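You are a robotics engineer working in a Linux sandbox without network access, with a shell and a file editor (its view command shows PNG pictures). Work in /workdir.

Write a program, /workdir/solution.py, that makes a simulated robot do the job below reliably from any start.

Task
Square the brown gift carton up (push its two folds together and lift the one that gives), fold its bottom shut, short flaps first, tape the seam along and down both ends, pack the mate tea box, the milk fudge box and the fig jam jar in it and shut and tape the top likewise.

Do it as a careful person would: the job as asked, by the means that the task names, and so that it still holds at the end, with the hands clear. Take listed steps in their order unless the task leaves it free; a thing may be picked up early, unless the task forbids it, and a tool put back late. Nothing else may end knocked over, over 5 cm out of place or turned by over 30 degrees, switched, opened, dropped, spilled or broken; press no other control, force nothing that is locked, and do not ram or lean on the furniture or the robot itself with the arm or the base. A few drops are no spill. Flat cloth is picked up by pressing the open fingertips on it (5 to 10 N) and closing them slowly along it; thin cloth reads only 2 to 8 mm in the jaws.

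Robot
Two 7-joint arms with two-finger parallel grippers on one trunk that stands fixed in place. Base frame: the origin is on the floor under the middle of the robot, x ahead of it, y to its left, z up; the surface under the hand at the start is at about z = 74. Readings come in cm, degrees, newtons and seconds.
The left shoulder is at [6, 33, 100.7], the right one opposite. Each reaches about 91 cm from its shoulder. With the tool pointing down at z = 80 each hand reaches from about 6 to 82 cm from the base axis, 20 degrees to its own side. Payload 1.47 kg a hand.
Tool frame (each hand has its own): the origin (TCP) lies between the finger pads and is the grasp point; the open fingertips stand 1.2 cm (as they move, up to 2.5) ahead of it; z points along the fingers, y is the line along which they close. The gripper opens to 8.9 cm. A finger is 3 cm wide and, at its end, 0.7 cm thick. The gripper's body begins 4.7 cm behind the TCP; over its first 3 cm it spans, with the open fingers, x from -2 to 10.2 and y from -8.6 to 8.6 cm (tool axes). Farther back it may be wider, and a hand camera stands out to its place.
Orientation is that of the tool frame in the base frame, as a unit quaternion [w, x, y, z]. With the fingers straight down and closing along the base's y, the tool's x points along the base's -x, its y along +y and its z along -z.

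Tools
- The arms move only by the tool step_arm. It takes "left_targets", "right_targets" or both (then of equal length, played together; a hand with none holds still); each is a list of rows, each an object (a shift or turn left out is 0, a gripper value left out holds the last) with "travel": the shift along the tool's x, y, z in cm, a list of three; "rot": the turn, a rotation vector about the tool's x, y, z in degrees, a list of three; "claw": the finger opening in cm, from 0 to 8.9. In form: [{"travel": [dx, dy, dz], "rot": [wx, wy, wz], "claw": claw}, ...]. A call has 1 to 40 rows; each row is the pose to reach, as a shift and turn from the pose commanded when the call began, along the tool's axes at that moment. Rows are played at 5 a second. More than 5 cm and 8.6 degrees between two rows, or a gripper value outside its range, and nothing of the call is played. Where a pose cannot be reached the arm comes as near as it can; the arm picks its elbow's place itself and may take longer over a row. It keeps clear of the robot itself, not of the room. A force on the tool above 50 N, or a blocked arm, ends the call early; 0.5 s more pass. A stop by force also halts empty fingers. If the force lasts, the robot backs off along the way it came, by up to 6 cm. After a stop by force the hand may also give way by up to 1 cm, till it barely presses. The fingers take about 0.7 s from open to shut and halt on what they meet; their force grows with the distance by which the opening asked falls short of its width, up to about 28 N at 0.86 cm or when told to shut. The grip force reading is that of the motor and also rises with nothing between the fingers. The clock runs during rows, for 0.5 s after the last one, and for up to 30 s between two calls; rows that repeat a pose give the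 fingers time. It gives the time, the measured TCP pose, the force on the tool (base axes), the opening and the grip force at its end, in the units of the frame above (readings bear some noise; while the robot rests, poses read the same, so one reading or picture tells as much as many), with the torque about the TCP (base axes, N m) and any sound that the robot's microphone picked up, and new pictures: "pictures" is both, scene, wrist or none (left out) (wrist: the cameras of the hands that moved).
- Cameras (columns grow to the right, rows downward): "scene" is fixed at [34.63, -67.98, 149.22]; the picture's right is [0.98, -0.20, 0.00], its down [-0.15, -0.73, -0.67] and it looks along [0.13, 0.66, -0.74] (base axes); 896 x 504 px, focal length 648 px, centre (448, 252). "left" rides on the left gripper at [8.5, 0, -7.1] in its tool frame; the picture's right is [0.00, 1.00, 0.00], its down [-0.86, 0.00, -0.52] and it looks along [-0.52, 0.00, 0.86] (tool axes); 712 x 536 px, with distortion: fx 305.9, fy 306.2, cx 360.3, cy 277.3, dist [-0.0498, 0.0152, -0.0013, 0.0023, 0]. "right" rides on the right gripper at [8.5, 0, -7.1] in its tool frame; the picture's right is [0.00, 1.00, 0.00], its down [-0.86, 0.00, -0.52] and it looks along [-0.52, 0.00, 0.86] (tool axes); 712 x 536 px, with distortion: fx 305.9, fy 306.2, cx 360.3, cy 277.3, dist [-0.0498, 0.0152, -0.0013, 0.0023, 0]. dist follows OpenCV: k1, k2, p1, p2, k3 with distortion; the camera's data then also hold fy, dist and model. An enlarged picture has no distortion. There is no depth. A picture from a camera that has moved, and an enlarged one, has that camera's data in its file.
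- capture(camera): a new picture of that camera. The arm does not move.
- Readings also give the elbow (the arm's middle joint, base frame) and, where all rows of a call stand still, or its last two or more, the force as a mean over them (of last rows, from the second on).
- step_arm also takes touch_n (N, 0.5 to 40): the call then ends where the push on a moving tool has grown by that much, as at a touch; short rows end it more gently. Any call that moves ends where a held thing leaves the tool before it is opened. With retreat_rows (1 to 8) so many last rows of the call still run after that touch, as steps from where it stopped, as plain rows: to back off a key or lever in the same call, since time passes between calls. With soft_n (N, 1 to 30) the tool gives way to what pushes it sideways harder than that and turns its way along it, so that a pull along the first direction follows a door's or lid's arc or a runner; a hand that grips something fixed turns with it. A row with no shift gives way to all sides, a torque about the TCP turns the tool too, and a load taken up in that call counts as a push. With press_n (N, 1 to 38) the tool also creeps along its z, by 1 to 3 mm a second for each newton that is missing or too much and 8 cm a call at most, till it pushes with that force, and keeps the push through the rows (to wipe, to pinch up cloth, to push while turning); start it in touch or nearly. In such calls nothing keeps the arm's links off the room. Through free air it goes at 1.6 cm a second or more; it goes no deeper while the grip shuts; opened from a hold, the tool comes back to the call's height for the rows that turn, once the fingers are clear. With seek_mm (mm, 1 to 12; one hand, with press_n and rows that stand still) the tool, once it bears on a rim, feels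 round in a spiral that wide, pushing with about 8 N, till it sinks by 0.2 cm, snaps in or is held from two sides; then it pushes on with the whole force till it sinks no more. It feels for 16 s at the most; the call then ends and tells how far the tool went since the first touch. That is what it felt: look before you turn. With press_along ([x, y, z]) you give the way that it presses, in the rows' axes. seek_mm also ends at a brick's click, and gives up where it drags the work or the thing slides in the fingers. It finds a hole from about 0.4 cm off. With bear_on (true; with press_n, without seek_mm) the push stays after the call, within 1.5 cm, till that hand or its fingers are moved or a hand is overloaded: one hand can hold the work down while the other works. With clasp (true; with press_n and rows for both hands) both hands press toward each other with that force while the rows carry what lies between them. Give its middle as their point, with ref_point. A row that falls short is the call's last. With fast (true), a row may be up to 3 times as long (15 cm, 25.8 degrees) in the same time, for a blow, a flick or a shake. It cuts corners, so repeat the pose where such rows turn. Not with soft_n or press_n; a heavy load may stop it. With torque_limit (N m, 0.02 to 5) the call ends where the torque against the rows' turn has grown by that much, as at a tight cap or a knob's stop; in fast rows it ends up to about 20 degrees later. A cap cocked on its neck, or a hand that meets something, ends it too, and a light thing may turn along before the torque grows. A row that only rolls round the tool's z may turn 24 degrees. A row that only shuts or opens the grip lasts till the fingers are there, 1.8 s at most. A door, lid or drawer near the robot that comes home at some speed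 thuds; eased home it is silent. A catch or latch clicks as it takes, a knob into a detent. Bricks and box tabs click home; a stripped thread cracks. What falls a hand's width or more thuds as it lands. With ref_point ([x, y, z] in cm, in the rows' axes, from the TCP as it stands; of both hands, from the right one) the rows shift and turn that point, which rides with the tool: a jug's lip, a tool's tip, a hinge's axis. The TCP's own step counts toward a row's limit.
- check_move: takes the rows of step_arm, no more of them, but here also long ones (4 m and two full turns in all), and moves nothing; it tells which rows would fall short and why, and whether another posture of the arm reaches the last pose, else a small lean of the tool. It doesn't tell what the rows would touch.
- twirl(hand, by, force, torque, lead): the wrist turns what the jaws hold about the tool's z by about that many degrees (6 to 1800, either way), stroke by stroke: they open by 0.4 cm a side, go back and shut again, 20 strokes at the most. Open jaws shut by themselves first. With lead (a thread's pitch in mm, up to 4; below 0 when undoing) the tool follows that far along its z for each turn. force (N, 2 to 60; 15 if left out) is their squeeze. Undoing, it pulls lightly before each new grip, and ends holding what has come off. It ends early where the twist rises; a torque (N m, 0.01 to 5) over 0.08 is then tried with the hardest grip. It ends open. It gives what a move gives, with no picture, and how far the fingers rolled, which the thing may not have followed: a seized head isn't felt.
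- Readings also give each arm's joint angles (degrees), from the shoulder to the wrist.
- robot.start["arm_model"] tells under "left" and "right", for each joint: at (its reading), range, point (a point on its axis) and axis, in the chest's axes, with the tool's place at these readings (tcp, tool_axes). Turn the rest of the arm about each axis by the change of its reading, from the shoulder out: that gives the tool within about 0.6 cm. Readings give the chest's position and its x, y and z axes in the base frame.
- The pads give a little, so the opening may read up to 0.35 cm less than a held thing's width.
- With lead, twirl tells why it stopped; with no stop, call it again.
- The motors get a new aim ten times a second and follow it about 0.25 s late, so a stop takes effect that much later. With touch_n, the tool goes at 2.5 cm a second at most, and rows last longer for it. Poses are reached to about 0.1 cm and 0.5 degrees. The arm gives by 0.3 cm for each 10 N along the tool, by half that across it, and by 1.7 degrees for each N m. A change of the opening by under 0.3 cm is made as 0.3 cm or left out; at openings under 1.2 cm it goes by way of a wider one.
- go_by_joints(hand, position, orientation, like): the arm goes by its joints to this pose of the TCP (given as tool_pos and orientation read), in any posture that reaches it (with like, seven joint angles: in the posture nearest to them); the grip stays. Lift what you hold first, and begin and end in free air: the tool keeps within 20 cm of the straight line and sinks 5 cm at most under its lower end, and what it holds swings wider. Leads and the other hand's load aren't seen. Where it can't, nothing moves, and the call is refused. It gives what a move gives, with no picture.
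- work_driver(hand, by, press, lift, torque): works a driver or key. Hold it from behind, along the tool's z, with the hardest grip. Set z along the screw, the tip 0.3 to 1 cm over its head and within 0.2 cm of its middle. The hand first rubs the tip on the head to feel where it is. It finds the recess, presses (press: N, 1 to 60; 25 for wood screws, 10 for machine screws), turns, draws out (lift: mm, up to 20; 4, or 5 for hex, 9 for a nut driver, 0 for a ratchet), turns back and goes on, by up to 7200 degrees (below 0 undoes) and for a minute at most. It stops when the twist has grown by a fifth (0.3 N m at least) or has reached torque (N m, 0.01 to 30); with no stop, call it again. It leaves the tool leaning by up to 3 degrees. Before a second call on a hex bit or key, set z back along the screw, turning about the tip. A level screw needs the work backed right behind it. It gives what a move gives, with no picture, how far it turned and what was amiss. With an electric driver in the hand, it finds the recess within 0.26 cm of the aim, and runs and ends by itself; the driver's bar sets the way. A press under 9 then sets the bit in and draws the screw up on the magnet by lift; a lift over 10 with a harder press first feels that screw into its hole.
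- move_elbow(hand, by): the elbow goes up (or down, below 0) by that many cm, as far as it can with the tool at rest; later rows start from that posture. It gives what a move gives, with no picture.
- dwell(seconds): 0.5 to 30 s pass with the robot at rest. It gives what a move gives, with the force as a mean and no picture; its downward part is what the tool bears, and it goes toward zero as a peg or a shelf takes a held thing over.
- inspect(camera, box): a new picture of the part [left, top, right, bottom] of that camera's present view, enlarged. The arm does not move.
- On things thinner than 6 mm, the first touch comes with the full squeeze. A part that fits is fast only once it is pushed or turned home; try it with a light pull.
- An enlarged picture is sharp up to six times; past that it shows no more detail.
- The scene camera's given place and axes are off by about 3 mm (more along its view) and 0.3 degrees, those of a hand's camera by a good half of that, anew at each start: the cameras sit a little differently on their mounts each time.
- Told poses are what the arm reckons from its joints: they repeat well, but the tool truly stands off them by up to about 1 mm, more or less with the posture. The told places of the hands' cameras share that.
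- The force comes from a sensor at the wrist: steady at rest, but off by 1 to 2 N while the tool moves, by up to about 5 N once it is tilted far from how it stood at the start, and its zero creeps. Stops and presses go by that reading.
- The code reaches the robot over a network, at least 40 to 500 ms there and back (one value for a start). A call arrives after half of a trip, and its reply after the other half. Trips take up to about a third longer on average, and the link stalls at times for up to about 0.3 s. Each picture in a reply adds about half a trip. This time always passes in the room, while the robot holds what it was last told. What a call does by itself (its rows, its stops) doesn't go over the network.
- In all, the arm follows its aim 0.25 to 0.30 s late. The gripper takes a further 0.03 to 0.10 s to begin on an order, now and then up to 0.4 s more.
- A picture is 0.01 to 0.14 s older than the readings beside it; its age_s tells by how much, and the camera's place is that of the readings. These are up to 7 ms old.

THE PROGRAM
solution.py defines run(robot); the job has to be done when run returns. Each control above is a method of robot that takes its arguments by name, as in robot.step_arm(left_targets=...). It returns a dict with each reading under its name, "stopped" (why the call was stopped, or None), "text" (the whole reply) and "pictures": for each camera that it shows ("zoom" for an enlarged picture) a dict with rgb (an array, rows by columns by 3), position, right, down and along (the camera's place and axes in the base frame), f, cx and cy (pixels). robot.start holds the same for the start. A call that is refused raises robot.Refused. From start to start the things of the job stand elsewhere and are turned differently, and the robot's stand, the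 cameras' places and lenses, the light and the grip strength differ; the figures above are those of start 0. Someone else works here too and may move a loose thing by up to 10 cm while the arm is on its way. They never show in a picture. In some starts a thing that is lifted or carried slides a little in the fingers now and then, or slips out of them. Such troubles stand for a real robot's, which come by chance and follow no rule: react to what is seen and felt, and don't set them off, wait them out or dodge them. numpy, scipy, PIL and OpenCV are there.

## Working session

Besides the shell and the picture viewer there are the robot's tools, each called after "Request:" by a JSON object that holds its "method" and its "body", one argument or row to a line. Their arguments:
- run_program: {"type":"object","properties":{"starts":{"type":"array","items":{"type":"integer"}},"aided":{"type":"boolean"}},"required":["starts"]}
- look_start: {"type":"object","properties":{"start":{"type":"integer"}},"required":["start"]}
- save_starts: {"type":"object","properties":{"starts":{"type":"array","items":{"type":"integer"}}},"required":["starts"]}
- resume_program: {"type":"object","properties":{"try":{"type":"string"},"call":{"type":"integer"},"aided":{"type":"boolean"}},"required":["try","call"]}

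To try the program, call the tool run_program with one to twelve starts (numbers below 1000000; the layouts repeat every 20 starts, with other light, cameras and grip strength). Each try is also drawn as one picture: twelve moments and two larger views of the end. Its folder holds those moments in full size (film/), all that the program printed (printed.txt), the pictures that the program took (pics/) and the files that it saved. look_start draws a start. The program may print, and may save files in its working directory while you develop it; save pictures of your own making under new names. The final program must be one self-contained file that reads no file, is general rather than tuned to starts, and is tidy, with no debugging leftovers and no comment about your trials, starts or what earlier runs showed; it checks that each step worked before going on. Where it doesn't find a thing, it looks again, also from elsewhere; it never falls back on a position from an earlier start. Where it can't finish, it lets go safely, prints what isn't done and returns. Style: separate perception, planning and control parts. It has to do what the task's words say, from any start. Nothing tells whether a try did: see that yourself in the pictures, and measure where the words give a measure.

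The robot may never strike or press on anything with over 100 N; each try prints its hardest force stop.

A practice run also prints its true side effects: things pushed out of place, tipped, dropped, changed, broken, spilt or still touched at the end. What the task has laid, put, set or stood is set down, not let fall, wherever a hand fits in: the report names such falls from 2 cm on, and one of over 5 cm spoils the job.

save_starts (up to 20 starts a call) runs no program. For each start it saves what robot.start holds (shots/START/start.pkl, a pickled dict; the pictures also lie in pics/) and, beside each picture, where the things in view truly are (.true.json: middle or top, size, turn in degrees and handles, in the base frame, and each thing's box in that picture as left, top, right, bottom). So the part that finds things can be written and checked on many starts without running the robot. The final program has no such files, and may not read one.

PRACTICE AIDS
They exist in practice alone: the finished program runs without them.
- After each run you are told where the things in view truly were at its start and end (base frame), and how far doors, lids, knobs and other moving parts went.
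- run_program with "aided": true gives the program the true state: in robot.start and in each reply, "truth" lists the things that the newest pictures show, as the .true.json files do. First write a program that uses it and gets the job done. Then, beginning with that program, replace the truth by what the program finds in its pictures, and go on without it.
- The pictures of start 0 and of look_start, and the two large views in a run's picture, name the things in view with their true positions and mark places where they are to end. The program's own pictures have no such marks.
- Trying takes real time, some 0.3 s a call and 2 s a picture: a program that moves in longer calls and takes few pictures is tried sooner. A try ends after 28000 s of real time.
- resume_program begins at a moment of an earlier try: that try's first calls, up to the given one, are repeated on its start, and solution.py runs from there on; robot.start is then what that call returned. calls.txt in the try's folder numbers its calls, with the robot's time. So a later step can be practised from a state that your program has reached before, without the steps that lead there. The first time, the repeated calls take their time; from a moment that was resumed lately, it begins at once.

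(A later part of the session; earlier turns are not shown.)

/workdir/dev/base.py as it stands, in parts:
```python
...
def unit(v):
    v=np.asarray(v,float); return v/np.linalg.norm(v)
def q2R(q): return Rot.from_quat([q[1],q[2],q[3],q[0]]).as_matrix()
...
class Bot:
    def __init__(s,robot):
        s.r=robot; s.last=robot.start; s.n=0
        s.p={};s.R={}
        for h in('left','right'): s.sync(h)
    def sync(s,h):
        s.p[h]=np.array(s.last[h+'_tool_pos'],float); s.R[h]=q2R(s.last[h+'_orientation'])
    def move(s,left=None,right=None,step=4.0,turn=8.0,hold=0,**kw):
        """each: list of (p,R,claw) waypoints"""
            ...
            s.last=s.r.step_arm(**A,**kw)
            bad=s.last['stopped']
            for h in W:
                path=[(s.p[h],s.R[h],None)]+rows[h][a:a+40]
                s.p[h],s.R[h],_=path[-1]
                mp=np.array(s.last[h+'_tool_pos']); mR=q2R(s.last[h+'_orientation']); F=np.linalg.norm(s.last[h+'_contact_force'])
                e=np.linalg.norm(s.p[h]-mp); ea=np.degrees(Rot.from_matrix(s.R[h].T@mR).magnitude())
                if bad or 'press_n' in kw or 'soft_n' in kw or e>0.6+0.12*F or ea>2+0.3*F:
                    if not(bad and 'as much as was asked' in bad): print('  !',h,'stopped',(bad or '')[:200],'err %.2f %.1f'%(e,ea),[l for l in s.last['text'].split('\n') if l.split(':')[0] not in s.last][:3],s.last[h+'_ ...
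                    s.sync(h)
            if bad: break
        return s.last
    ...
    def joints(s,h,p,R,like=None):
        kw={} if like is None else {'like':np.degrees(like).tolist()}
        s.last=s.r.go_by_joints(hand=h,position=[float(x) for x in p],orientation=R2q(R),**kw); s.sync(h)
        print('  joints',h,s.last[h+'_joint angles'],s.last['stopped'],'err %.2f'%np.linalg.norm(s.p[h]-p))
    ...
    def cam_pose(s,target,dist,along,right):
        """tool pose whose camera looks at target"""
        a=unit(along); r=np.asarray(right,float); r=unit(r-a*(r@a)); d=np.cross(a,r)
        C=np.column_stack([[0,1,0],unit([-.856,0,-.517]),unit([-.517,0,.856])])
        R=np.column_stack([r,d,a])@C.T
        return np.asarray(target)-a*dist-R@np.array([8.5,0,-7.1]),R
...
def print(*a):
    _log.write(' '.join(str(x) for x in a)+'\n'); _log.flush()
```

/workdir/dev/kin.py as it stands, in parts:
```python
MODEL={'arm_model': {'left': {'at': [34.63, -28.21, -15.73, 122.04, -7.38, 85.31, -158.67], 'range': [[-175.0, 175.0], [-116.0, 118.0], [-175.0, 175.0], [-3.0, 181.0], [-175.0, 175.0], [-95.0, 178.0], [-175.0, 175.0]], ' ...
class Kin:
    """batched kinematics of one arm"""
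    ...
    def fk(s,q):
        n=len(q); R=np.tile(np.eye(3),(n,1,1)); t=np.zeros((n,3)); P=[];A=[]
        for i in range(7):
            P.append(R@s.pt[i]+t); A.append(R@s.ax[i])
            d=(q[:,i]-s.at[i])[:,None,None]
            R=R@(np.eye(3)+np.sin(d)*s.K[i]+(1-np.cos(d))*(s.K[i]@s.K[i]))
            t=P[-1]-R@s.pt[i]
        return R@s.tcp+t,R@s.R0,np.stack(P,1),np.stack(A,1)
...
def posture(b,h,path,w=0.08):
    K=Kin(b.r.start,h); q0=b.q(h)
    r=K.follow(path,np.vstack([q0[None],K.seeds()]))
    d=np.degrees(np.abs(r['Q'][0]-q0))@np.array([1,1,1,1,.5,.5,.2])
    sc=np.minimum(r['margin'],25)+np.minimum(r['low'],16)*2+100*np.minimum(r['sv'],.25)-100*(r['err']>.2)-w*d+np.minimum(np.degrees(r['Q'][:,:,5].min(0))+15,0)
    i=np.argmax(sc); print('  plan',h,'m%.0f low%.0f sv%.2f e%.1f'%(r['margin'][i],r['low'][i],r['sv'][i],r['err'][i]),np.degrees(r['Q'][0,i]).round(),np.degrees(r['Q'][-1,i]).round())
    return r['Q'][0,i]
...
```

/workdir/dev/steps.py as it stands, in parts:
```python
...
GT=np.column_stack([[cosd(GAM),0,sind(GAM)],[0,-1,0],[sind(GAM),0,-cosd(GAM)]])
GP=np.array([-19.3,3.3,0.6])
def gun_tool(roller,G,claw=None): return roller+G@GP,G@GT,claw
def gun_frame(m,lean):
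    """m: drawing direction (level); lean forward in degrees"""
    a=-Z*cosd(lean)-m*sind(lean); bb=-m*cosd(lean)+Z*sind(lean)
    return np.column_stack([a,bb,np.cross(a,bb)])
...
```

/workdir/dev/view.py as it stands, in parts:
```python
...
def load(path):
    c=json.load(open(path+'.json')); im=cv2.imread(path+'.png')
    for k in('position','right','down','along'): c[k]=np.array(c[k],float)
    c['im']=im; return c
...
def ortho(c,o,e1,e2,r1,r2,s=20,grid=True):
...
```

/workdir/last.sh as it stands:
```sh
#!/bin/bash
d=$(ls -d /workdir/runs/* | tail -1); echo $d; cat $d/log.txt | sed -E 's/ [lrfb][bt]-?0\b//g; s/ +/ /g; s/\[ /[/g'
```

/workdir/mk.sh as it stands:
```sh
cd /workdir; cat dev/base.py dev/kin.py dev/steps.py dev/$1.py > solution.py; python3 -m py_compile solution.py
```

View /workdir/v/a.png

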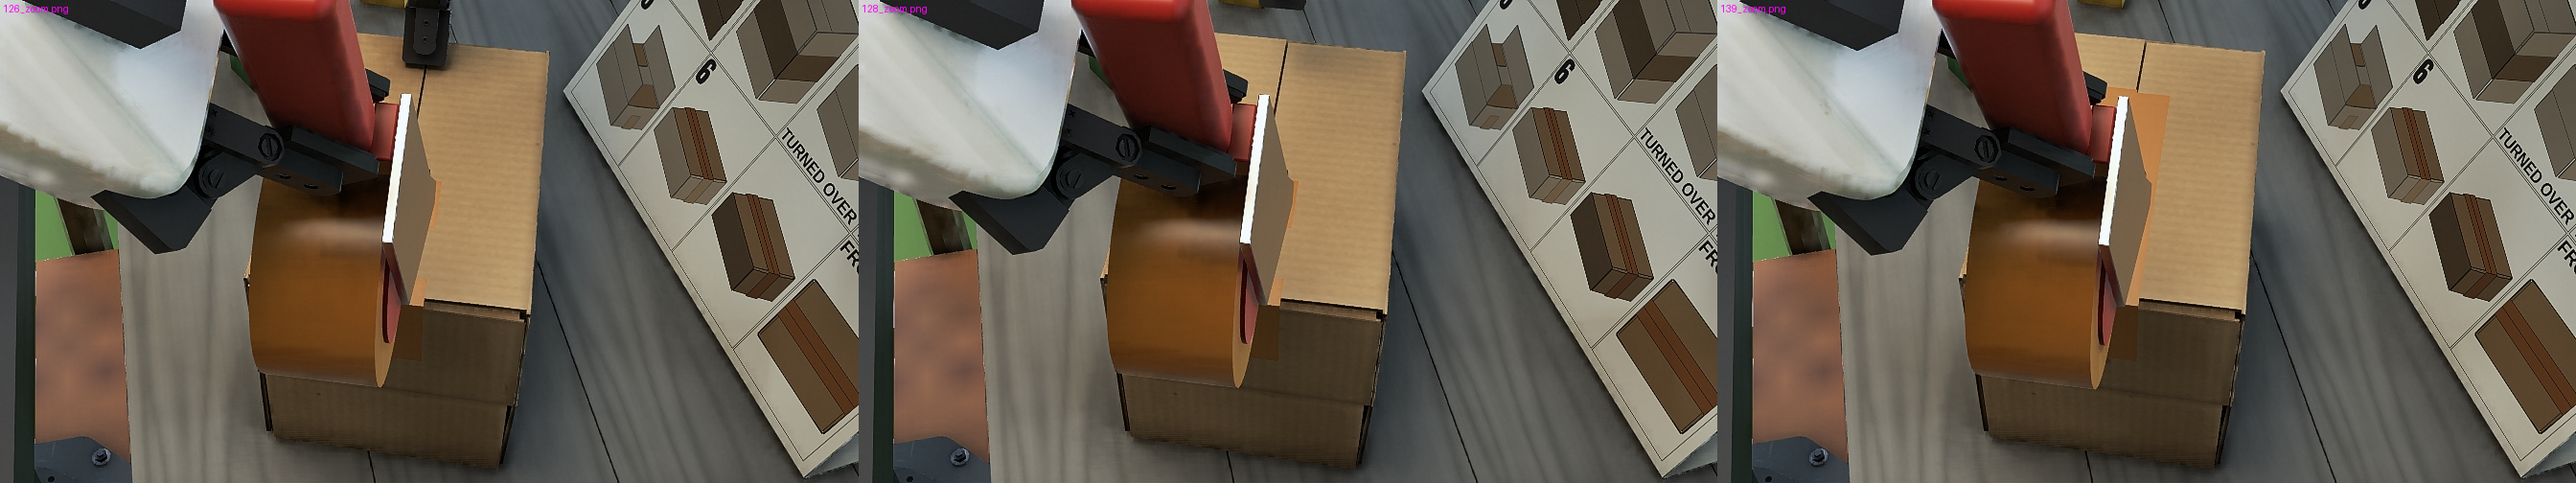

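```bash
cd /workdir && python3 - <<'E'
s=open('dev/base.py').read()
s=s.replace("                    s.sync(h)\n            if bad: break","                    s.sync(h); bad=True\n            if bad: break").replace("if not(bad and 'as much as was asked' in bad)","if not(isinstance(bad,str) and 'as much as was asked' in bad)").replace("(bad or '')[:200]","str(bad)[:200]")
open('dev/base.py','w').write(s)
E
cat > dev/e10.py <<'E'
def run(robot):
    b=Bot(robot)
    e=unit([.342,.94,0]); top=np.array([46.4,-16,92.83]); f=np.cross(e,Z)
    W=lambda s,z,l:gun_tool(top+s*e+z*Z,gun_frame(e,l))
    b.move(right=[W(14,-3,35),W(14,4,25),W(0,12,0),W(-30,15,-20)],step=2,hold=2)
    pl,RL=b.cam_pose(top+8*e-2*Z,30,-e*.8-Z*.6,-f)
    b.joints('left',pl,RL,posture(b,'left',[(pl,RL)])); robot.capture(camera='left')
E
sh mk.sh e10
```

```text
(no output)
```

Request:
{"method": "resume_program", "body": {
  "try": "023_start0",
  "call": 112
}}

```text
start 0: the program ran to its end; ended at 301 s after 4 calls; force stops 0; side effects: gift tape gun is still touched; picture: runs/024_start0/film.png
truly, at the start (base frame, cm): brown gift carton middle [47.9, -6.2, 74.2], turned -110.0 degrees; mate tea box middle [42.2, 16.9, 76.0], turned -154.0 degrees; brown gift carton inside top [43.7, -4.7, 82.8], turned -110.0 degrees; milk fudge box middle [54.4, 27.5, 75.5], turned 64.0 degrees; fig jam jar middle [41.1, 29.4, 77.0], turned -80.0 degrees; brown gift carton back bottom flap middle [33.4, -19.1, 75.2], turned to 0.0 degrees (shut 90.0, open 0.0); brown gift carton back wall middle [42.2, -22.2, 75.2], turned to 178.0 degrees (shut 90.0, open 0.0); brown gift carton right bottom flap middle [32.6, -22.5, 74.5], turned to -0.0 degrees (shut 90.0, open 0.0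); brown gift carton front bottom flap middle [39.1, -3.1, 74.2], turned to 0.0 degrees (shut 90.0, open 0.0); brown gift carton right wall middle [41.0, -25.6, 74.5], turned to 2.0 degrees (shut 90.0, open 0.0); brown gift carton left bottom flap middle [40.7, 0.1, 74.9], turned to 0.0 degrees (shut 90.0, open 0.0); brown gift carton left wall middle [49.1, -2.9, 74.9], turned to 2.0 degrees (shut 90.0, open 0.0); brown gift carton back top flap middle [51.0, -25.4, 75.2], turned to 0.0 degrees (shut 90.0, open 0.0); brown gift carton right top flap middle [49.5, -28.6, 74.5], turned to -0.0 degrees (shut 90.0, open 0.0); brown gift carton front top flap middle [56.8, -9.4, 74.2], turned to 0.0 degrees (shut 90.0, open 0.0); brown gift carton left top flap middle [57.6, -6.0, 74.9], turned to 0.0 degrees (shut 90.0, open 0.0)
truly, at the end (base frame, cm): brown gift carton middle [38.1, -13.2, 87.6], turned -109.0 degrees; mate tea box middle [42.2, 16.9, 76.0], turned -154.0 degrees; brown gift carton inside top [46.3, -16.0, 92.1], turned -109.0 degrees; milk fudge box middle [54.4, 27.5, 75.5], turned 64.0 degrees; fig jam jar middle [41.1, 29.4, 77.0], turned -80.0 degrees; red tape gun middle [32.9, -53.1, 119.9], turned 70.0 degrees; brown gift carton left wall middle [50.3, -4.7, 87.6], turned to 88.9 degrees (shut 90.0, open 0.0); brown gift carton left bottom flap middle [48.8, -8.7, 92.3], turned to 90.0 degrees (shut 90.0, open 0.0); brown gift carton left top flap middle [50.3, -4.7, 78.7], turned to -0.0 degrees (shut 90.0, open 0.0); brown gift carton front bottom flap middle [42.2, -14.6, 92.7], turned to 90.3 degrees (shut 90.0, open 0.0); brown gift carton back bottom flap middle [50.4, -17.8, 92.7], turned to 90.2 degrees (shut 90.0, open 0.0); brown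 gift carton back wall middle [54.4, -19.2, 87.6], turned to 91.1 degrees (shut 90.0, open 0.0); brown gift carton front top flap middle [38.1, -13.2, 78.3], turned to 0.1 degrees (shut 90.0, open 0.0); brown gift carton right bottom flap middle [43.8, -23.6, 92.3], turned to 90.0 degrees (shut 90.0, open 0.0); leaflet middle [78.5, -12.9, 87.3], turned -83.0 degrees; brown gift carton back top flap middle [54.3, -19.1, 78.3], turned to 1.4 degrees (shut 90.0, open 0.0)
truly, parts that move: brown gift carton back bottom flap turns from 90 (shut) to 0 (open) degrees: 0 at the start, 0 to 90.3 on the way, 90.2 at the end; brown gift carton back wall turns from 90 (shut) to 0 (open) degrees: 178 at the start, 91.1 to 178 on the way, 91.1 at the end; brown gift carton right bottom flap turns from 90 (shut) to 0 (open) degrees: -0 at the start, -0 to 90 on the way, 90 at the end; brown gift carton front bottom flap turns from 90 (shut) to 0 (open) degrees: 0 at the start, 0 to 90.3 on the way, 90.3 at the end; brown gift carton right wall turns from 90 (shut) to 0 (open) degrees: 2 at the start, 2 to 88.9 on the way, 88.9 at the end; brown gift carton left bottom flap turns from 90 (shut) to 0 (open) degrees: 0 at the start, 0 to 90 on the way, 90 at the end; brown gift carton left wall turns from 90 (shut) to 0 (open) degrees: 2 at the start, 2 to 88.9 on the way, 88.9 at the end; brown gift carton back top flap turns from 90 (shut) to 0 (open) degrees: 0 at the start, 0 to 1.8 on the way, 1.4 at the end
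```

```bash
cd /workdir && ./last.sh | cut -c1-200; cp $(ls runs/024*/pics/*left.png | tail -1) v/a.png
```

```text
/workdir/runs/024_start0
 plan left m30 low28 sv0.37 e0.0 [-54. 88. 90. 101. -5. 63. -87.] [-54. 88. 90. 101. -5. 63. -87.]
 joints left [-64.5, 79.2, 95.9, 102.8, -12.7, 71.3, -102.8] stopped (left hand): the arm was blocked; the commanded pose is now the measured one err 8.61
```

View /workdir/v/a.png

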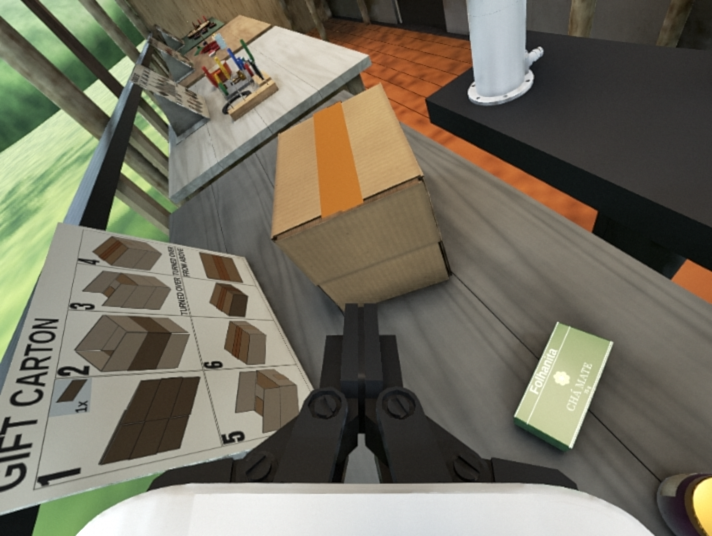

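```bash
cd /workdir && cp runs/024_start0/film.png v/a.png; python3 -c "
from PIL import Image; im=Image.open('v/a.png'); print(im.size); w,h=im.size; im.crop((0,int(h*.55),w,h)).save('v/a.png')"
```

```text
(1280, 1000)
```

View /workdir/v/a.png

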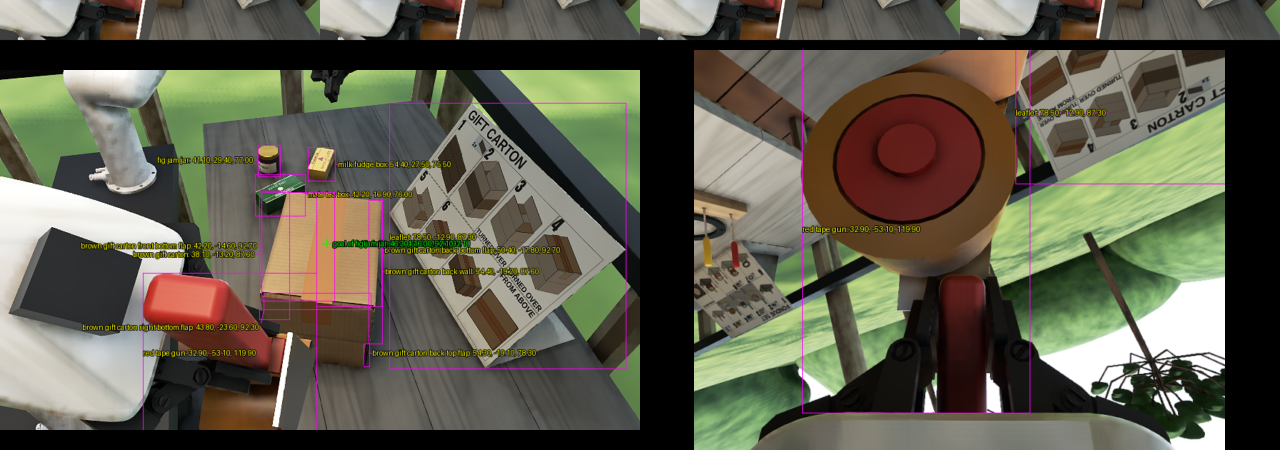

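```bash
cd /workdir
cat > dev/e10.py <<'E'
def run(robot):
    b=Bot(robot)
    e=unit([.342,.94,0]); top=np.array([46.6,-15.5,92.83]); f=np.cross(e,Z)
    W=lambda s,z,l,df=0:gun_tool(top+s*e+z*Z+df*f,gun_frame(e,l))
    def st(tag,pts,**kw):
        r=b.move(right=[W(*x) for x in pts],**kw); print(tag,(np.array(r['right_contact_force'])@np.array([e,f,Z]).T),np.array(r['right_moment'])@f,(np.array(r['right_tool_pos'])-(q2R(r['right_orientation'])@GT.T)@GP-top)@np.array([e,f,Z]).T); return r
    def shot():
        b.move(right=[W(-24,12,-20,-6),W(-30,2,-30,-12)],step=3,hold=2); robot.inspect(camera='scene',box=[360,160,600,420]); b.move(right=[W(-24,8,-20,-6)],step=3)
    st('over',[(-11,4,0),(-11,1.8,0)],step=2,hold=2)
    for s in range(-10,0): st('top',[(s,1.8-(s+11)*.085,0)],step=.4,hold=1)
    st('up',[(-1,5,0)]); shot()
    st('near',[(-17,-.7,0),(-14.2,-.7,0)],step=2,hold=2)
    for k in range(7): st('wall',[(-13.1-k*.12,-.7-k*.8,0)],step=.3,hold=1)
    st('off',[(-18,-5,0)]); shot()
    st('over',[(-1,5,0),(-1,1.5,0)],step=2,hold=2)
    st('down',[(-1,1,0)],step=.3,hold=1)
    st('lat',[(6,1,0,-3.5)],step=.4,hold=1)
    st('up',[(6,5,0,-3.5)]); shot()
E
sh mk.sh e10
```

```text
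(no output)
```

Request:
{"method": "resume_program", "body": {
  "try": "021_start0",
  "call": 81
}}

```text
start 0: the program ran to its end; ended at 260 s after 34 calls; force stops 0; side effects: gift carton back bottom is still touched; gift carton front bottom is still touched; gift tape gun is still touched; picture: runs/025_start0/film.png
truly, at the start (base frame, cm): brown gift carton middle [47.9, -6.2, 74.2], turned -110.0 degrees; mate tea box middle [42.2, 16.9, 76.0], turned -154.0 degrees; brown gift carton inside top [43.7, -4.7, 82.8], turned -110.0 degrees; milk fudge box middle [54.4, 27.5, 75.5], turned 64.0 degrees; fig jam jar middle [41.1, 29.4, 77.0], turned -80.0 degrees; brown gift carton back bottom flap middle [33.4, -19.1, 75.2], turned to 0.0 degrees (shut 90.0, open 0.0); brown gift carton back wall middle [42.2, -22.2, 75.2], turned to 178.0 degrees (shut 90.0, open 0.0); brown gift carton right bottom flap middle [32.6, -22.5, 74.5], turned to -0.0 degrees (shut 90.0, open 0.0); brown gift carton front bottom flap middle [39.1, -3.1, 74.2], turned to 0.0 degrees (shut 90.0, open 0.0); brown gift carton right wall middle [41.0, -25.6, 74.5], turned to 2.0 degrees (shut 90.0, open 0.0); brown gift carton left bottom flap middle [40.7, 0.1, 74.9], turned to 0.0 degrees (shut 90.0, open 0.0); brown gift carton left wall middle [49.1, -2.9, 74.9], turned to 2.0 degrees (shut 90.0, open 0.0); brown gift carton back top flap middle [51.0, -25.4, 75.2], turned to 0.0 degrees (shut 90.0, open 0.0); brown gift carton right top flap middle [49.5, -28.6, 74.5], turned to -0.0 degrees (shut 90.0, open 0.0); brown gift carton front top flap middle [56.8, -9.4, 74.2], turned to 0.0 degrees (shut 90.0, open 0.0); brown gift carton left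 top flap middle [57.6, -6.0, 74.9], turned to 0.0 degrees (shut 90.0, open 0.0)
truly, at the end (base frame, cm): brown gift carton middle [38.5, -12.5, 87.6], turned -110.0 degrees; mate tea box middle [42.2, 16.9, 76.0], turned -154.0 degrees; brown gift carton inside top [46.6, -15.4, 92.1], turned -110.0 degrees; milk fudge box middle [54.4, 27.5, 75.5], turned 64.0 degrees; fig jam jar middle [41.1, 29.4, 77.0], turned -80.0 degrees; brown gift carton left bottom flap middle [49.1, -8.2, 92.3], turned to 90.0 degrees (shut 90.0, open 0.0); brown gift carton left wall middle [50.7, -4.1, 87.6], turned to 88.4 degrees (shut 90.0, open 0.0); red tape gun middle [29.4, -44.9, 112.3], turned 69.0 degrees; brown gift carton front bottom flap middle [42.5, -13.9, 92.7], turned to 90.3 degrees (shut 90.0, open 0.0); brown gift carton back bottom flap middle [50.6, -17.3, 92.7], turned to 90.3 degrees (shut 90.0, open 0.0); brown gift carton back wall middle [54.7, -18.8, 87.6], turned to 91.6 degrees (shut 90.0, open 0.0); brown gift carton left top flap middle [50.7, -4.1, 78.7], turned to -0.0 degrees (shut 90.0, open 0.0); brown gift carton right bottom flap middle [44.0, -23.1, 92.3], turned to 90.0 degrees (shut 90.0, open 0.0); brown gift carton front top flap middle [38.4, -12.4, 78.3], turned to -0.5 degrees (shut 90.0, open 0.0); brown gift carton back top flap middle [54.5, -18.7, 78.3], turned to 2.7 degrees (shut 90.0, open 0.0); brown gift carton right wall middle [42.4, -27.1, 87.6], turned to 88.4 degrees (shut 90.0, open 0.0)
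truly, parts that move: brown gift carton back bottom flap turns from 90 (shut) to 0 (open) degrees: 0 at the start, 0 to 90.3 on the way, 90.3 at the end; brown gift carton back wall turns from 90 (shut) to 0 (open) degrees: 178 at the start, 91.6 to 178 on the way, 91.6 at the end; brown gift carton right bottom flap turns from 90 (shut) to 0 (open) degrees: -0 at the start, -0 to 90 on the way, 90 at the end; brown gift carton front bottom flap turns from 90 (shut) to 0 (open) degrees: 0 at the start, 0 to 90.3 on the way, 90.3 at the end; brown gift carton right wall turns from 90 (shut) to 0 (open) degrees: 2 at the start, 2 to 88.4 on the way, 88.4 at the end; brown gift carton left bottom flap turns from 90 (shut) to 0 (open) degrees: 0 at the start, 0 to 90 on the way, 90 at the end; brown gift carton left wall turns from 90 (shut) to 0 (open) degrees: 2 at the start, 2 to 88.4 on the way, 88.4 at the end; brown gift carton back top flap turns from 90 (shut) to 0 (open) degrees: 0 at the start, 0 to 2.9 on the way, 2.7 at the end
```

```bash
cd /workdir && ./last.sh | cut -c1-200; python3 - <<'E'
import sys,glob; sys.path.insert(0,'dev')
from view import *
e=np.array([.342,.94,0]); f=np.cross(e,[0,0,1.]); top=np.array([46.6,-15.5,92.83]); Z=np.array([0,0,1.])
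o=[]
for p in sorted(glob.glob('runs/025*/pics/*zoom.png')):
    c=load(p[:-4])
    o.append(np.vstack([ortho(c,top,f,-e,(-10,10),(-13,13),s=16),ortho(c,top-12.33*e,f,-Z,(-10,10),(-1,9),s=16)]))
cv2.imwrite('v/a.png',np.hstack(o))
E
```

```text
/workdir/runs/025_start0
over [-0.89 -0.1 -4.8 ] 0.11534747659675314 [-11.06 -0.02 1.71]
top [-0.54 -0.02 -4.8 ] 0.07433903934594006 [-10.05 -0.01 1.61]
top [-1.08 -0.03 -4.9 ] 0.13158289885304775 [-9.06 -0.02 1.52]
top [-0.76 -0.04 -5.1 ] 0.10083156950553408 [-8.01 -0.01 1.44]
top [-0.85 -0.01 -3.9 ] 0.1384209707885807 [-7. -0. 1.34]
top [-1.04 0.06 -2.4 ] 0.16149446498040823 [-6.02 -0.01 1.35]
top [-1.11 -0.13 1.1 ] 0.18028916562193156 [-5.03 0.03 1.32]
top [-1.77 0.11 2.7 ] 0.18370820158969803 [-3.95 0.01 1.35]
top [-1.87 -0.17 2.8 ] 0.20678169578152558 [-2.93 -0.01 1.33]
top [-1.83 0.24 4.2 ] 0.1794294080393938 [-1.99 0.01 1.34]
top [-2.06 -0.1 5.5 ] 0.2007833870661458 [-0.87 -0.01 1.34]
up [-1.02 -0.16 -4.8 ] 0.11620723417929091 [-1.02 -0.03 4.84]
near [-0.96 -0.29 -5. ] 0.11706699176182869 [-14.16 -0.13 -0.82]
wall [-3.74 -0.34 -4.6 ] -0.36565689928955125 [-13.63 -0.15 -0.9 ]
wall [-2.41 -0.19 -5. ] -0.19478507835076603 [-13.61 -0.15 -1.67]
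wall [-1.65 -0.14 -5.3 ] -0.07943760175401285 [-13.6 -0.17 -2.43]
wall [-1.84 -0.08 -5. ] -0.11532748223436855 [-13.6 -0.01 -3.23]
wall [-0.98 -0.07 -4.9 ] 0.09057446160223466 [-13.6 0.05 -3.95]
wall [-0.76 -0.04 -5.2 ] 0.11022891982629575 [-13.86 -0.04 -4.86]
wall [-0.56 0.21 -5. ] 0.09655277595522985 [-13.93 0.03 -5.64]
off [-0.73 0.05 -5. ] 0.10595012627599149 [-18.13 -0.11 -5.19]
over [-0.79 0.18 -2.9 ] 0.14695856352680456 [-1.13 0.02 1.39]
down [-1.79 0.33 3.9 ] 0.173431099324014 [-1.01 0.05 1.38]
lat [-2.2 0.38 5. ] 0.22897543802843076 [6.16 -3.45 1.39]
up [-0.76 -0.04 -5.1 ] 0.11620723417929091 [5.86 -3.44 4.77]
```

View /workdir/v/a.png

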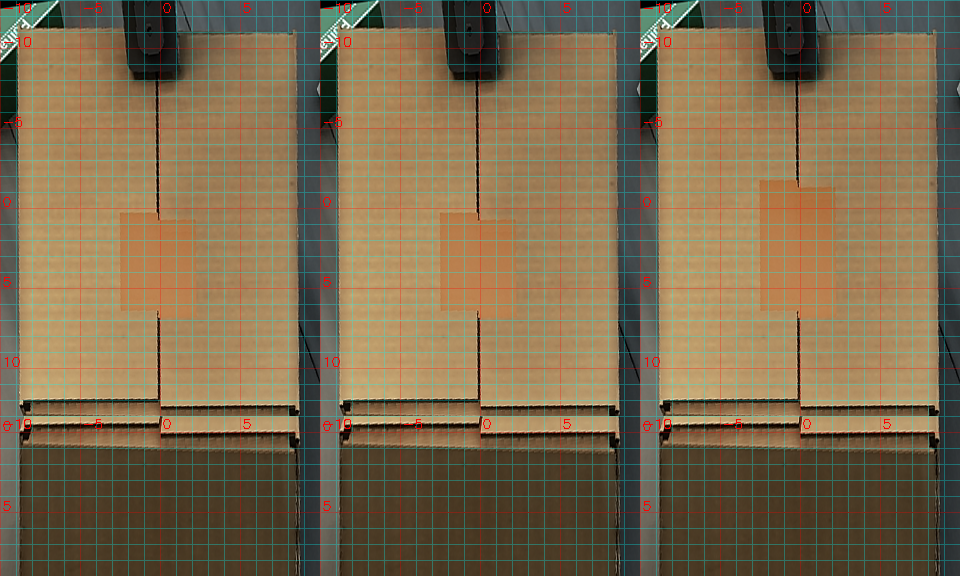

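```bash
cd /workdir && tail -1 runs/025*/calls.txt; cat > dev/e10.py <<'E'
def run(robot):
    b=Bot(robot)
    e=unit([.342,.94,0]); top=np.array([46.6,-15.5,92.83]); f=np.cross(e,Z)
    W=lambda s,z,l,df=0:gun_tool(top+s*e+z*Z+df*f,gun_frame(e,l))
    def st(tag,pts,**kw):
        r=b.move(right=[W(*x) for x in pts],**kw); print(tag,(np.array(r['right_contact_force'])@np.array([e,f,Z]).T),'%.2f'%(np.array(r['right_moment'])@f),(np.array(r['right_tool_pos'])-(q2R(r['right_orientation'])@GT.T)@GP-top)@np.array([e,f,Z]).T); return r
    def shot():
        b.move(right=[W(-24,12,-20,-6),W(-30,2,-30,-12)],step=3,hold=2); robot.inspect(camera='scene',box=[360,160,600,420]); b.move(right=[W(-24,8,-20,-6)],step=3)
    st('near',[(-17,-7.5,0),(-14.2,-7.5,0)],step=2,hold=2)
    st('wall',[(-12.6,-7.5,0)],step=.3,hold=1); st('wall',[(-12.6,-3.6,0)],step=.3,hold=1)
    st('off',[(-18,-3.6,0)]); shot()
    st('near',[(-17,-.8,-30),(-14.2,-.8,-30)],step=2,hold=2)
    st('wall',[(-12.8,-.8,-30)],step=.3,hold=1); st('wall',[(-12.8,-2.6,-30)],step=.3,hold=1)
    st('off',[(-18,-2.6,-30)]); shot()
    st('over',[(-7,5,0),(-7,1.5,0)],step=2,hold=2)
    st('down',[(-7,1.05,0)],step=.3,hold=1)
    st('back',[(-10,1.05,0)],step=.4,hold=1)
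    st('up',[(-10,5,0)])
    st('over',[(4,5,0),(4,1.5,0)],step=2,hold=2)
    st('down',[(4,1.05,0)],step=.3,hold=3)
    st('up',[(4,5,0)]); shot()
E
sh mk.sh e10
```

```text
115 259.5 s step_arm
```

Request:
{"method": "resume_program", "body": {
  "try": "025_start0",
  "call": 115
}}

```text
start 0: the program ran to its end; ended at 310 s after 24 calls; force stops 0; side effects: gift carton back bottom is still touched; gift carton front bottom is still touched; gift tape gun is still touched; picture: runs/026_start0/film.png
truly, at the start (base frame, cm): brown gift carton middle [47.9, -6.2, 74.2], turned -110.0 degrees; mate tea box middle [42.2, 16.9, 76.0], turned -154.0 degrees; brown gift carton inside top [43.7, -4.7, 82.8], turned -110.0 degrees; milk fudge box middle [54.4, 27.5, 75.5], turned 64.0 degrees; fig jam jar middle [41.1, 29.4, 77.0], turned -80.0 degrees; brown gift carton back bottom flap middle [33.4, -19.1, 75.2], turned to 0.0 degrees (shut 90.0, open 0.0); brown gift carton back wall middle [42.2, -22.2, 75.2], turned to 178.0 degrees (shut 90.0, open 0.0); brown gift carton right bottom flap middle [32.6, -22.5, 74.5], turned to -0.0 degrees (shut 90.0, open 0.0); brown gift carton front bottom flap middle [39.1, -3.1, 74.2], turned to 0.0 degrees (shut 90.0, open 0.0); brown gift carton right wall middle [41.0, -25.6, 74.5], turned to 2.0 degrees (shut 90.0, open 0.0); brown gift carton left bottom flap middle [40.7, 0.1, 74.9], turned to 0.0 degrees (shut 90.0, open 0.0); brown gift carton left wall middle [49.1, -2.9, 74.9], turned to 2.0 degrees (shut 90.0, open 0.0); brown gift carton back top flap middle [51.0, -25.4, 75.2], turned to 0.0 degrees (shut 90.0, open 0.0); brown gift carton right top flap middle [49.5,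 -28.6, 74.5], turned to -0.0 degrees (shut 90.0, open 0.0); brown gift carton front top flap middle [56.8, -9.4, 74.2], turned to 0.0 degrees (shut 90.0, open 0.0); brown gift carton left top flap middle [57.6, -6.0, 74.9], turned to 0.0 degrees (shut 90.0, open 0.0)
truly, at the end (base frame, cm): brown gift carton middle [38.5, -12.5, 87.6], turned -110.0 degrees; mate tea box middle [42.2, 16.9, 76.0], turned -154.0 degrees; brown gift carton inside top [46.6, -15.4, 92.1], turned -110.0 degrees; milk fudge box middle [54.4, 27.5, 75.5], turned 64.0 degrees; fig jam jar middle [41.1, 29.4, 77.0], turned -80.0 degrees; brown gift carton left bottom flap middle [49.1, -8.2, 92.3], turned to 90.0 degrees (shut 90.0, open 0.0); brown gift carton left wall middle [50.7, -4.2, 87.6], turned to 88.4 degrees (shut 90.0, open 0.0); red tape gun middle [29.3, -45.0, 112.2], turned 70.0 degrees; brown gift carton front bottom flap middle [42.5, -13.9, 92.7], turned to 90.3 degrees (shut 90.0, open 0.0); brown gift carton back bottom flap middle [50.6, -17.3, 92.7], turned to 90.3 degrees (shut 90.0, open 0.0); brown gift carton back wall middle [54.7, -18.8, 87.6], turned to 91.6 degrees (shut 90.0, open 0.0); brown gift carton left top flap middle [50.7, -4.2, 78.7], turned to -0.0 degrees (shut 90.0, open 0.0); brown gift carton right bottom flap middle [44.0, -23.1, 92.3], turned to 90.0 degrees (shut 90.0, open 0.0); brown gift carton front top flap middle [38.4, -12.4, 78.3], turned to -0.5 degrees (shut 90.0, open 0.0); brown gift carton back top flap middle [54.5, -18.7, 78.3], turned to 2.6 degrees (shut 90.0, open 0.0); brown gift carton right wall middle [42.4, -27.1, 87.6], turned to 88.4 degrees (shut 90.0, open 0.0)
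truly, parts that move: brown gift carton back bottom flap turns from 90 (shut) to 0 (open) degrees: 0 at the start, 0 to 90.3 on the way, 90.3 at the end; brown gift carton back wall turns from 90 (shut) to 0 (open) degrees: 178 at the start, 91.6 to 178 on the way, 91.6 at the end; brown gift carton right bottom flap turns from 90 (shut) to 0 (open) degrees: -0 at the start, -0 to 90 on the way, 90 at the end; brown gift carton front bottom flap turns from 90 (shut) to 0 (open) degrees: 0 at the start, 0 to 90.3 on the way, 90.3 at the end; brown gift carton right wall turns from 90 (shut) to 0 (open) degrees: 2 at the start, 2 to 88.4 on the way, 88.4 at the end; brown gift carton left bottom flap turns from 90 (shut) to 0 (open) degrees: 0 at the start, 0 to 90 on the way, 90 at the end; brown gift carton left wall turns from 90 (shut) to 0 (open) degrees: 2 at the start, 2 to 88.4 on the way, 88.4 at the end; brown gift carton back top flap turns from 90 (shut) to 0 (open) degrees: 0 at the start, 0 to 2.9 on the way, 2.6 at the end
```

```bash
cd /workdir && ./last.sh | cut -c1-200; python3 - <<'E'
import sys,glob; sys.path.insert(0,'dev')
from view import *
e=np.array([.342,.94,0]); f=np.cross(e,[0,0,1.]); top=np.array([46.6,-15.5,92.83]); Z=np.array([0,0,1.])
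o=[]
for p in sorted(glob.glob('runs/026*/pics/*zoom.png'))[-3:]:
    c=load(p[:-4])
    o.append(np.vstack([ortho(c,top,f,-e,(-10,10),(-13,13),s=16),ortho(c,top-12.33*e,f,-Z,(-10,10),(-1,9),s=16)]))
cv2.imwrite('v/a.png',np.hstack(o))
E
```

```text
/workdir/runs/026_start0
near [-1.26 0.03 -4.9 ] 0.16 [-14.27 -0.14 -7.62]
wall [-5.85 0. -5.6 ] -0.83 [-13.48 -0.13 -7.81]
wall [-5.66 0.25 -5.2 ] -0.76 [-13.46 -0.19 -3.9 ]
off [-1.36 0.07 -5. ] 0.17 [-18.01 -0.17 -3.68]
near [-1.01 0.15 -4.9 ] 0.01 [-14.39 -0.17 -1.02]
wall [-6.89 0.06 -4.1 ] -0.79 [-13.57 -0.19 -1.19]
wall [-6.64 0.18 -4.4 ] -0.76 [-13.6 -0.14 -2.97]
off [-1.32 0.16 -4.8 ] 0.03 [-18.16 -0.19 -2.71]
over [-1.09 0.5 -3.4 ] 0.19 [-7.04 -0.14 1.41]
down [-2.08 0.44 3.2 ] 0.24 [-6.97 -0.14 1.41]
back [-0.34 0.23 2.7 ] 0.62 [-9.68 -0.19 1.36]
up [-0.99 0.79 -4.9 ] 0.14 [-10.11 -0.14 4.66]
over [-1.32 0.16 -4.5 ] 0.20 [3.89 -0.23 1.31]
down [-2.33 0.32 3.2 ] 0.26 [4.04 -0.17 1.34]
up [-1.33 -0.15 -4.8 ] 0.16 [3.89 -0.18 4.84]
```

View /workdir/v/a.png

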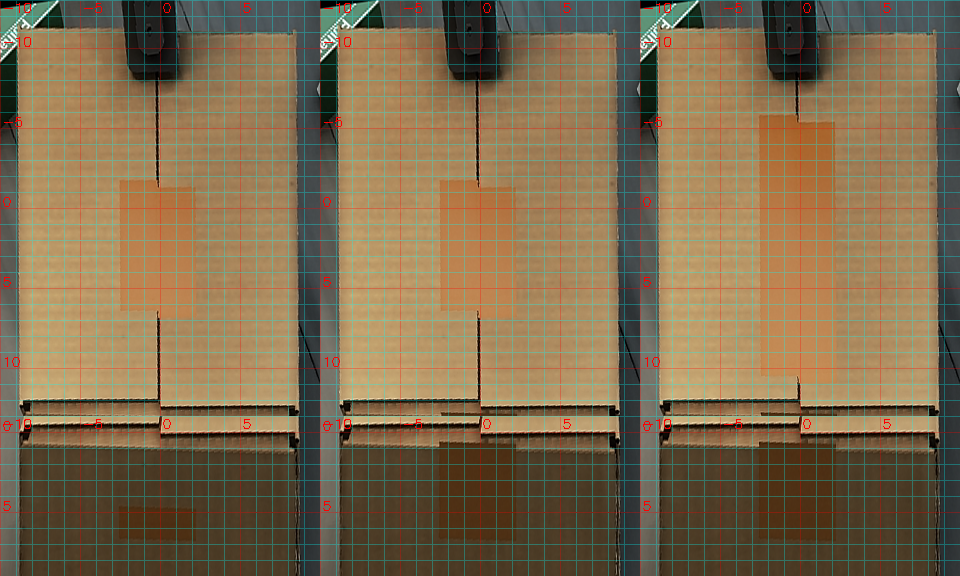

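```bash
cd /workdir
cat > dev/t4.py <<'E'
import os; os.chdir('/tmp')
exec(open('/workdir/dev/base.py').read().split("_log=")[0]); exec(open('/workdir/dev/kin.py').read()); exec(open('/workdir/dev/steps.py').read())
for h in('left','right'):
    K=Kin(MODEL,h); p,R,P,A=K.fk(np.radians([[0,0,0,90,0,0,0.]])); print(h,p,R[0][:,2],R[0][:,0]); print(np.hstack([P[0],A[0]])); print(np.degrees(K.lim).T)
E
python3 dev/t4.py
```

```text
left [[ 70.19  33.01 145.35]] [ 1.  0. -0.] [0. 0. 1.]
[[  6.01  33.01 100.7    0.     0.    -1.  ]
 [  6.01  33.01 100.7    0.     1.     0.  ]
 [  6.02  33.01 130.    -0.     0.    -1.  ]
 [ 11.26  33.01 130.    -0.     1.    -0.  ]
 [ 45.51  33.01 137.75  -1.    -0.    -0.  ]
 [ 45.51  33.01 137.75  -0.     1.    -0.  ]
 [ 55.21  33.01 145.35  -1.    -0.     0.  ]]
[[-175. -116. -175.   -3. -175.  -95. -175.]
 [ 175.  118.  175.  181.  175.  178.  175.]]
right [[ 70.19 -32.99 145.35]] [ 1. -0.  0.] [-0. -0.  1.]
[[  6.01 -32.99 100.7    0.     0.     1.  ]
 [  6.01 -32.99 100.7   -0.     1.     0.  ]
 [  6.01 -32.99 130.    -0.    -0.     1.  ]
 [ 11.26 -32.99 130.     0.     1.    -0.  ]
 [ 45.51 -32.99 137.75   1.     0.     0.  ]
 [ 45.51 -32.99 137.75   0.     1.    -0.  ]
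 [ 55.21 -32.99 145.35   1.    -0.     0.  ]]
[[-175. -116. -175.   -3. -175.  -95. -175.]
 [ 175.  118.  175.  181.  175.  178.  175.]]
```

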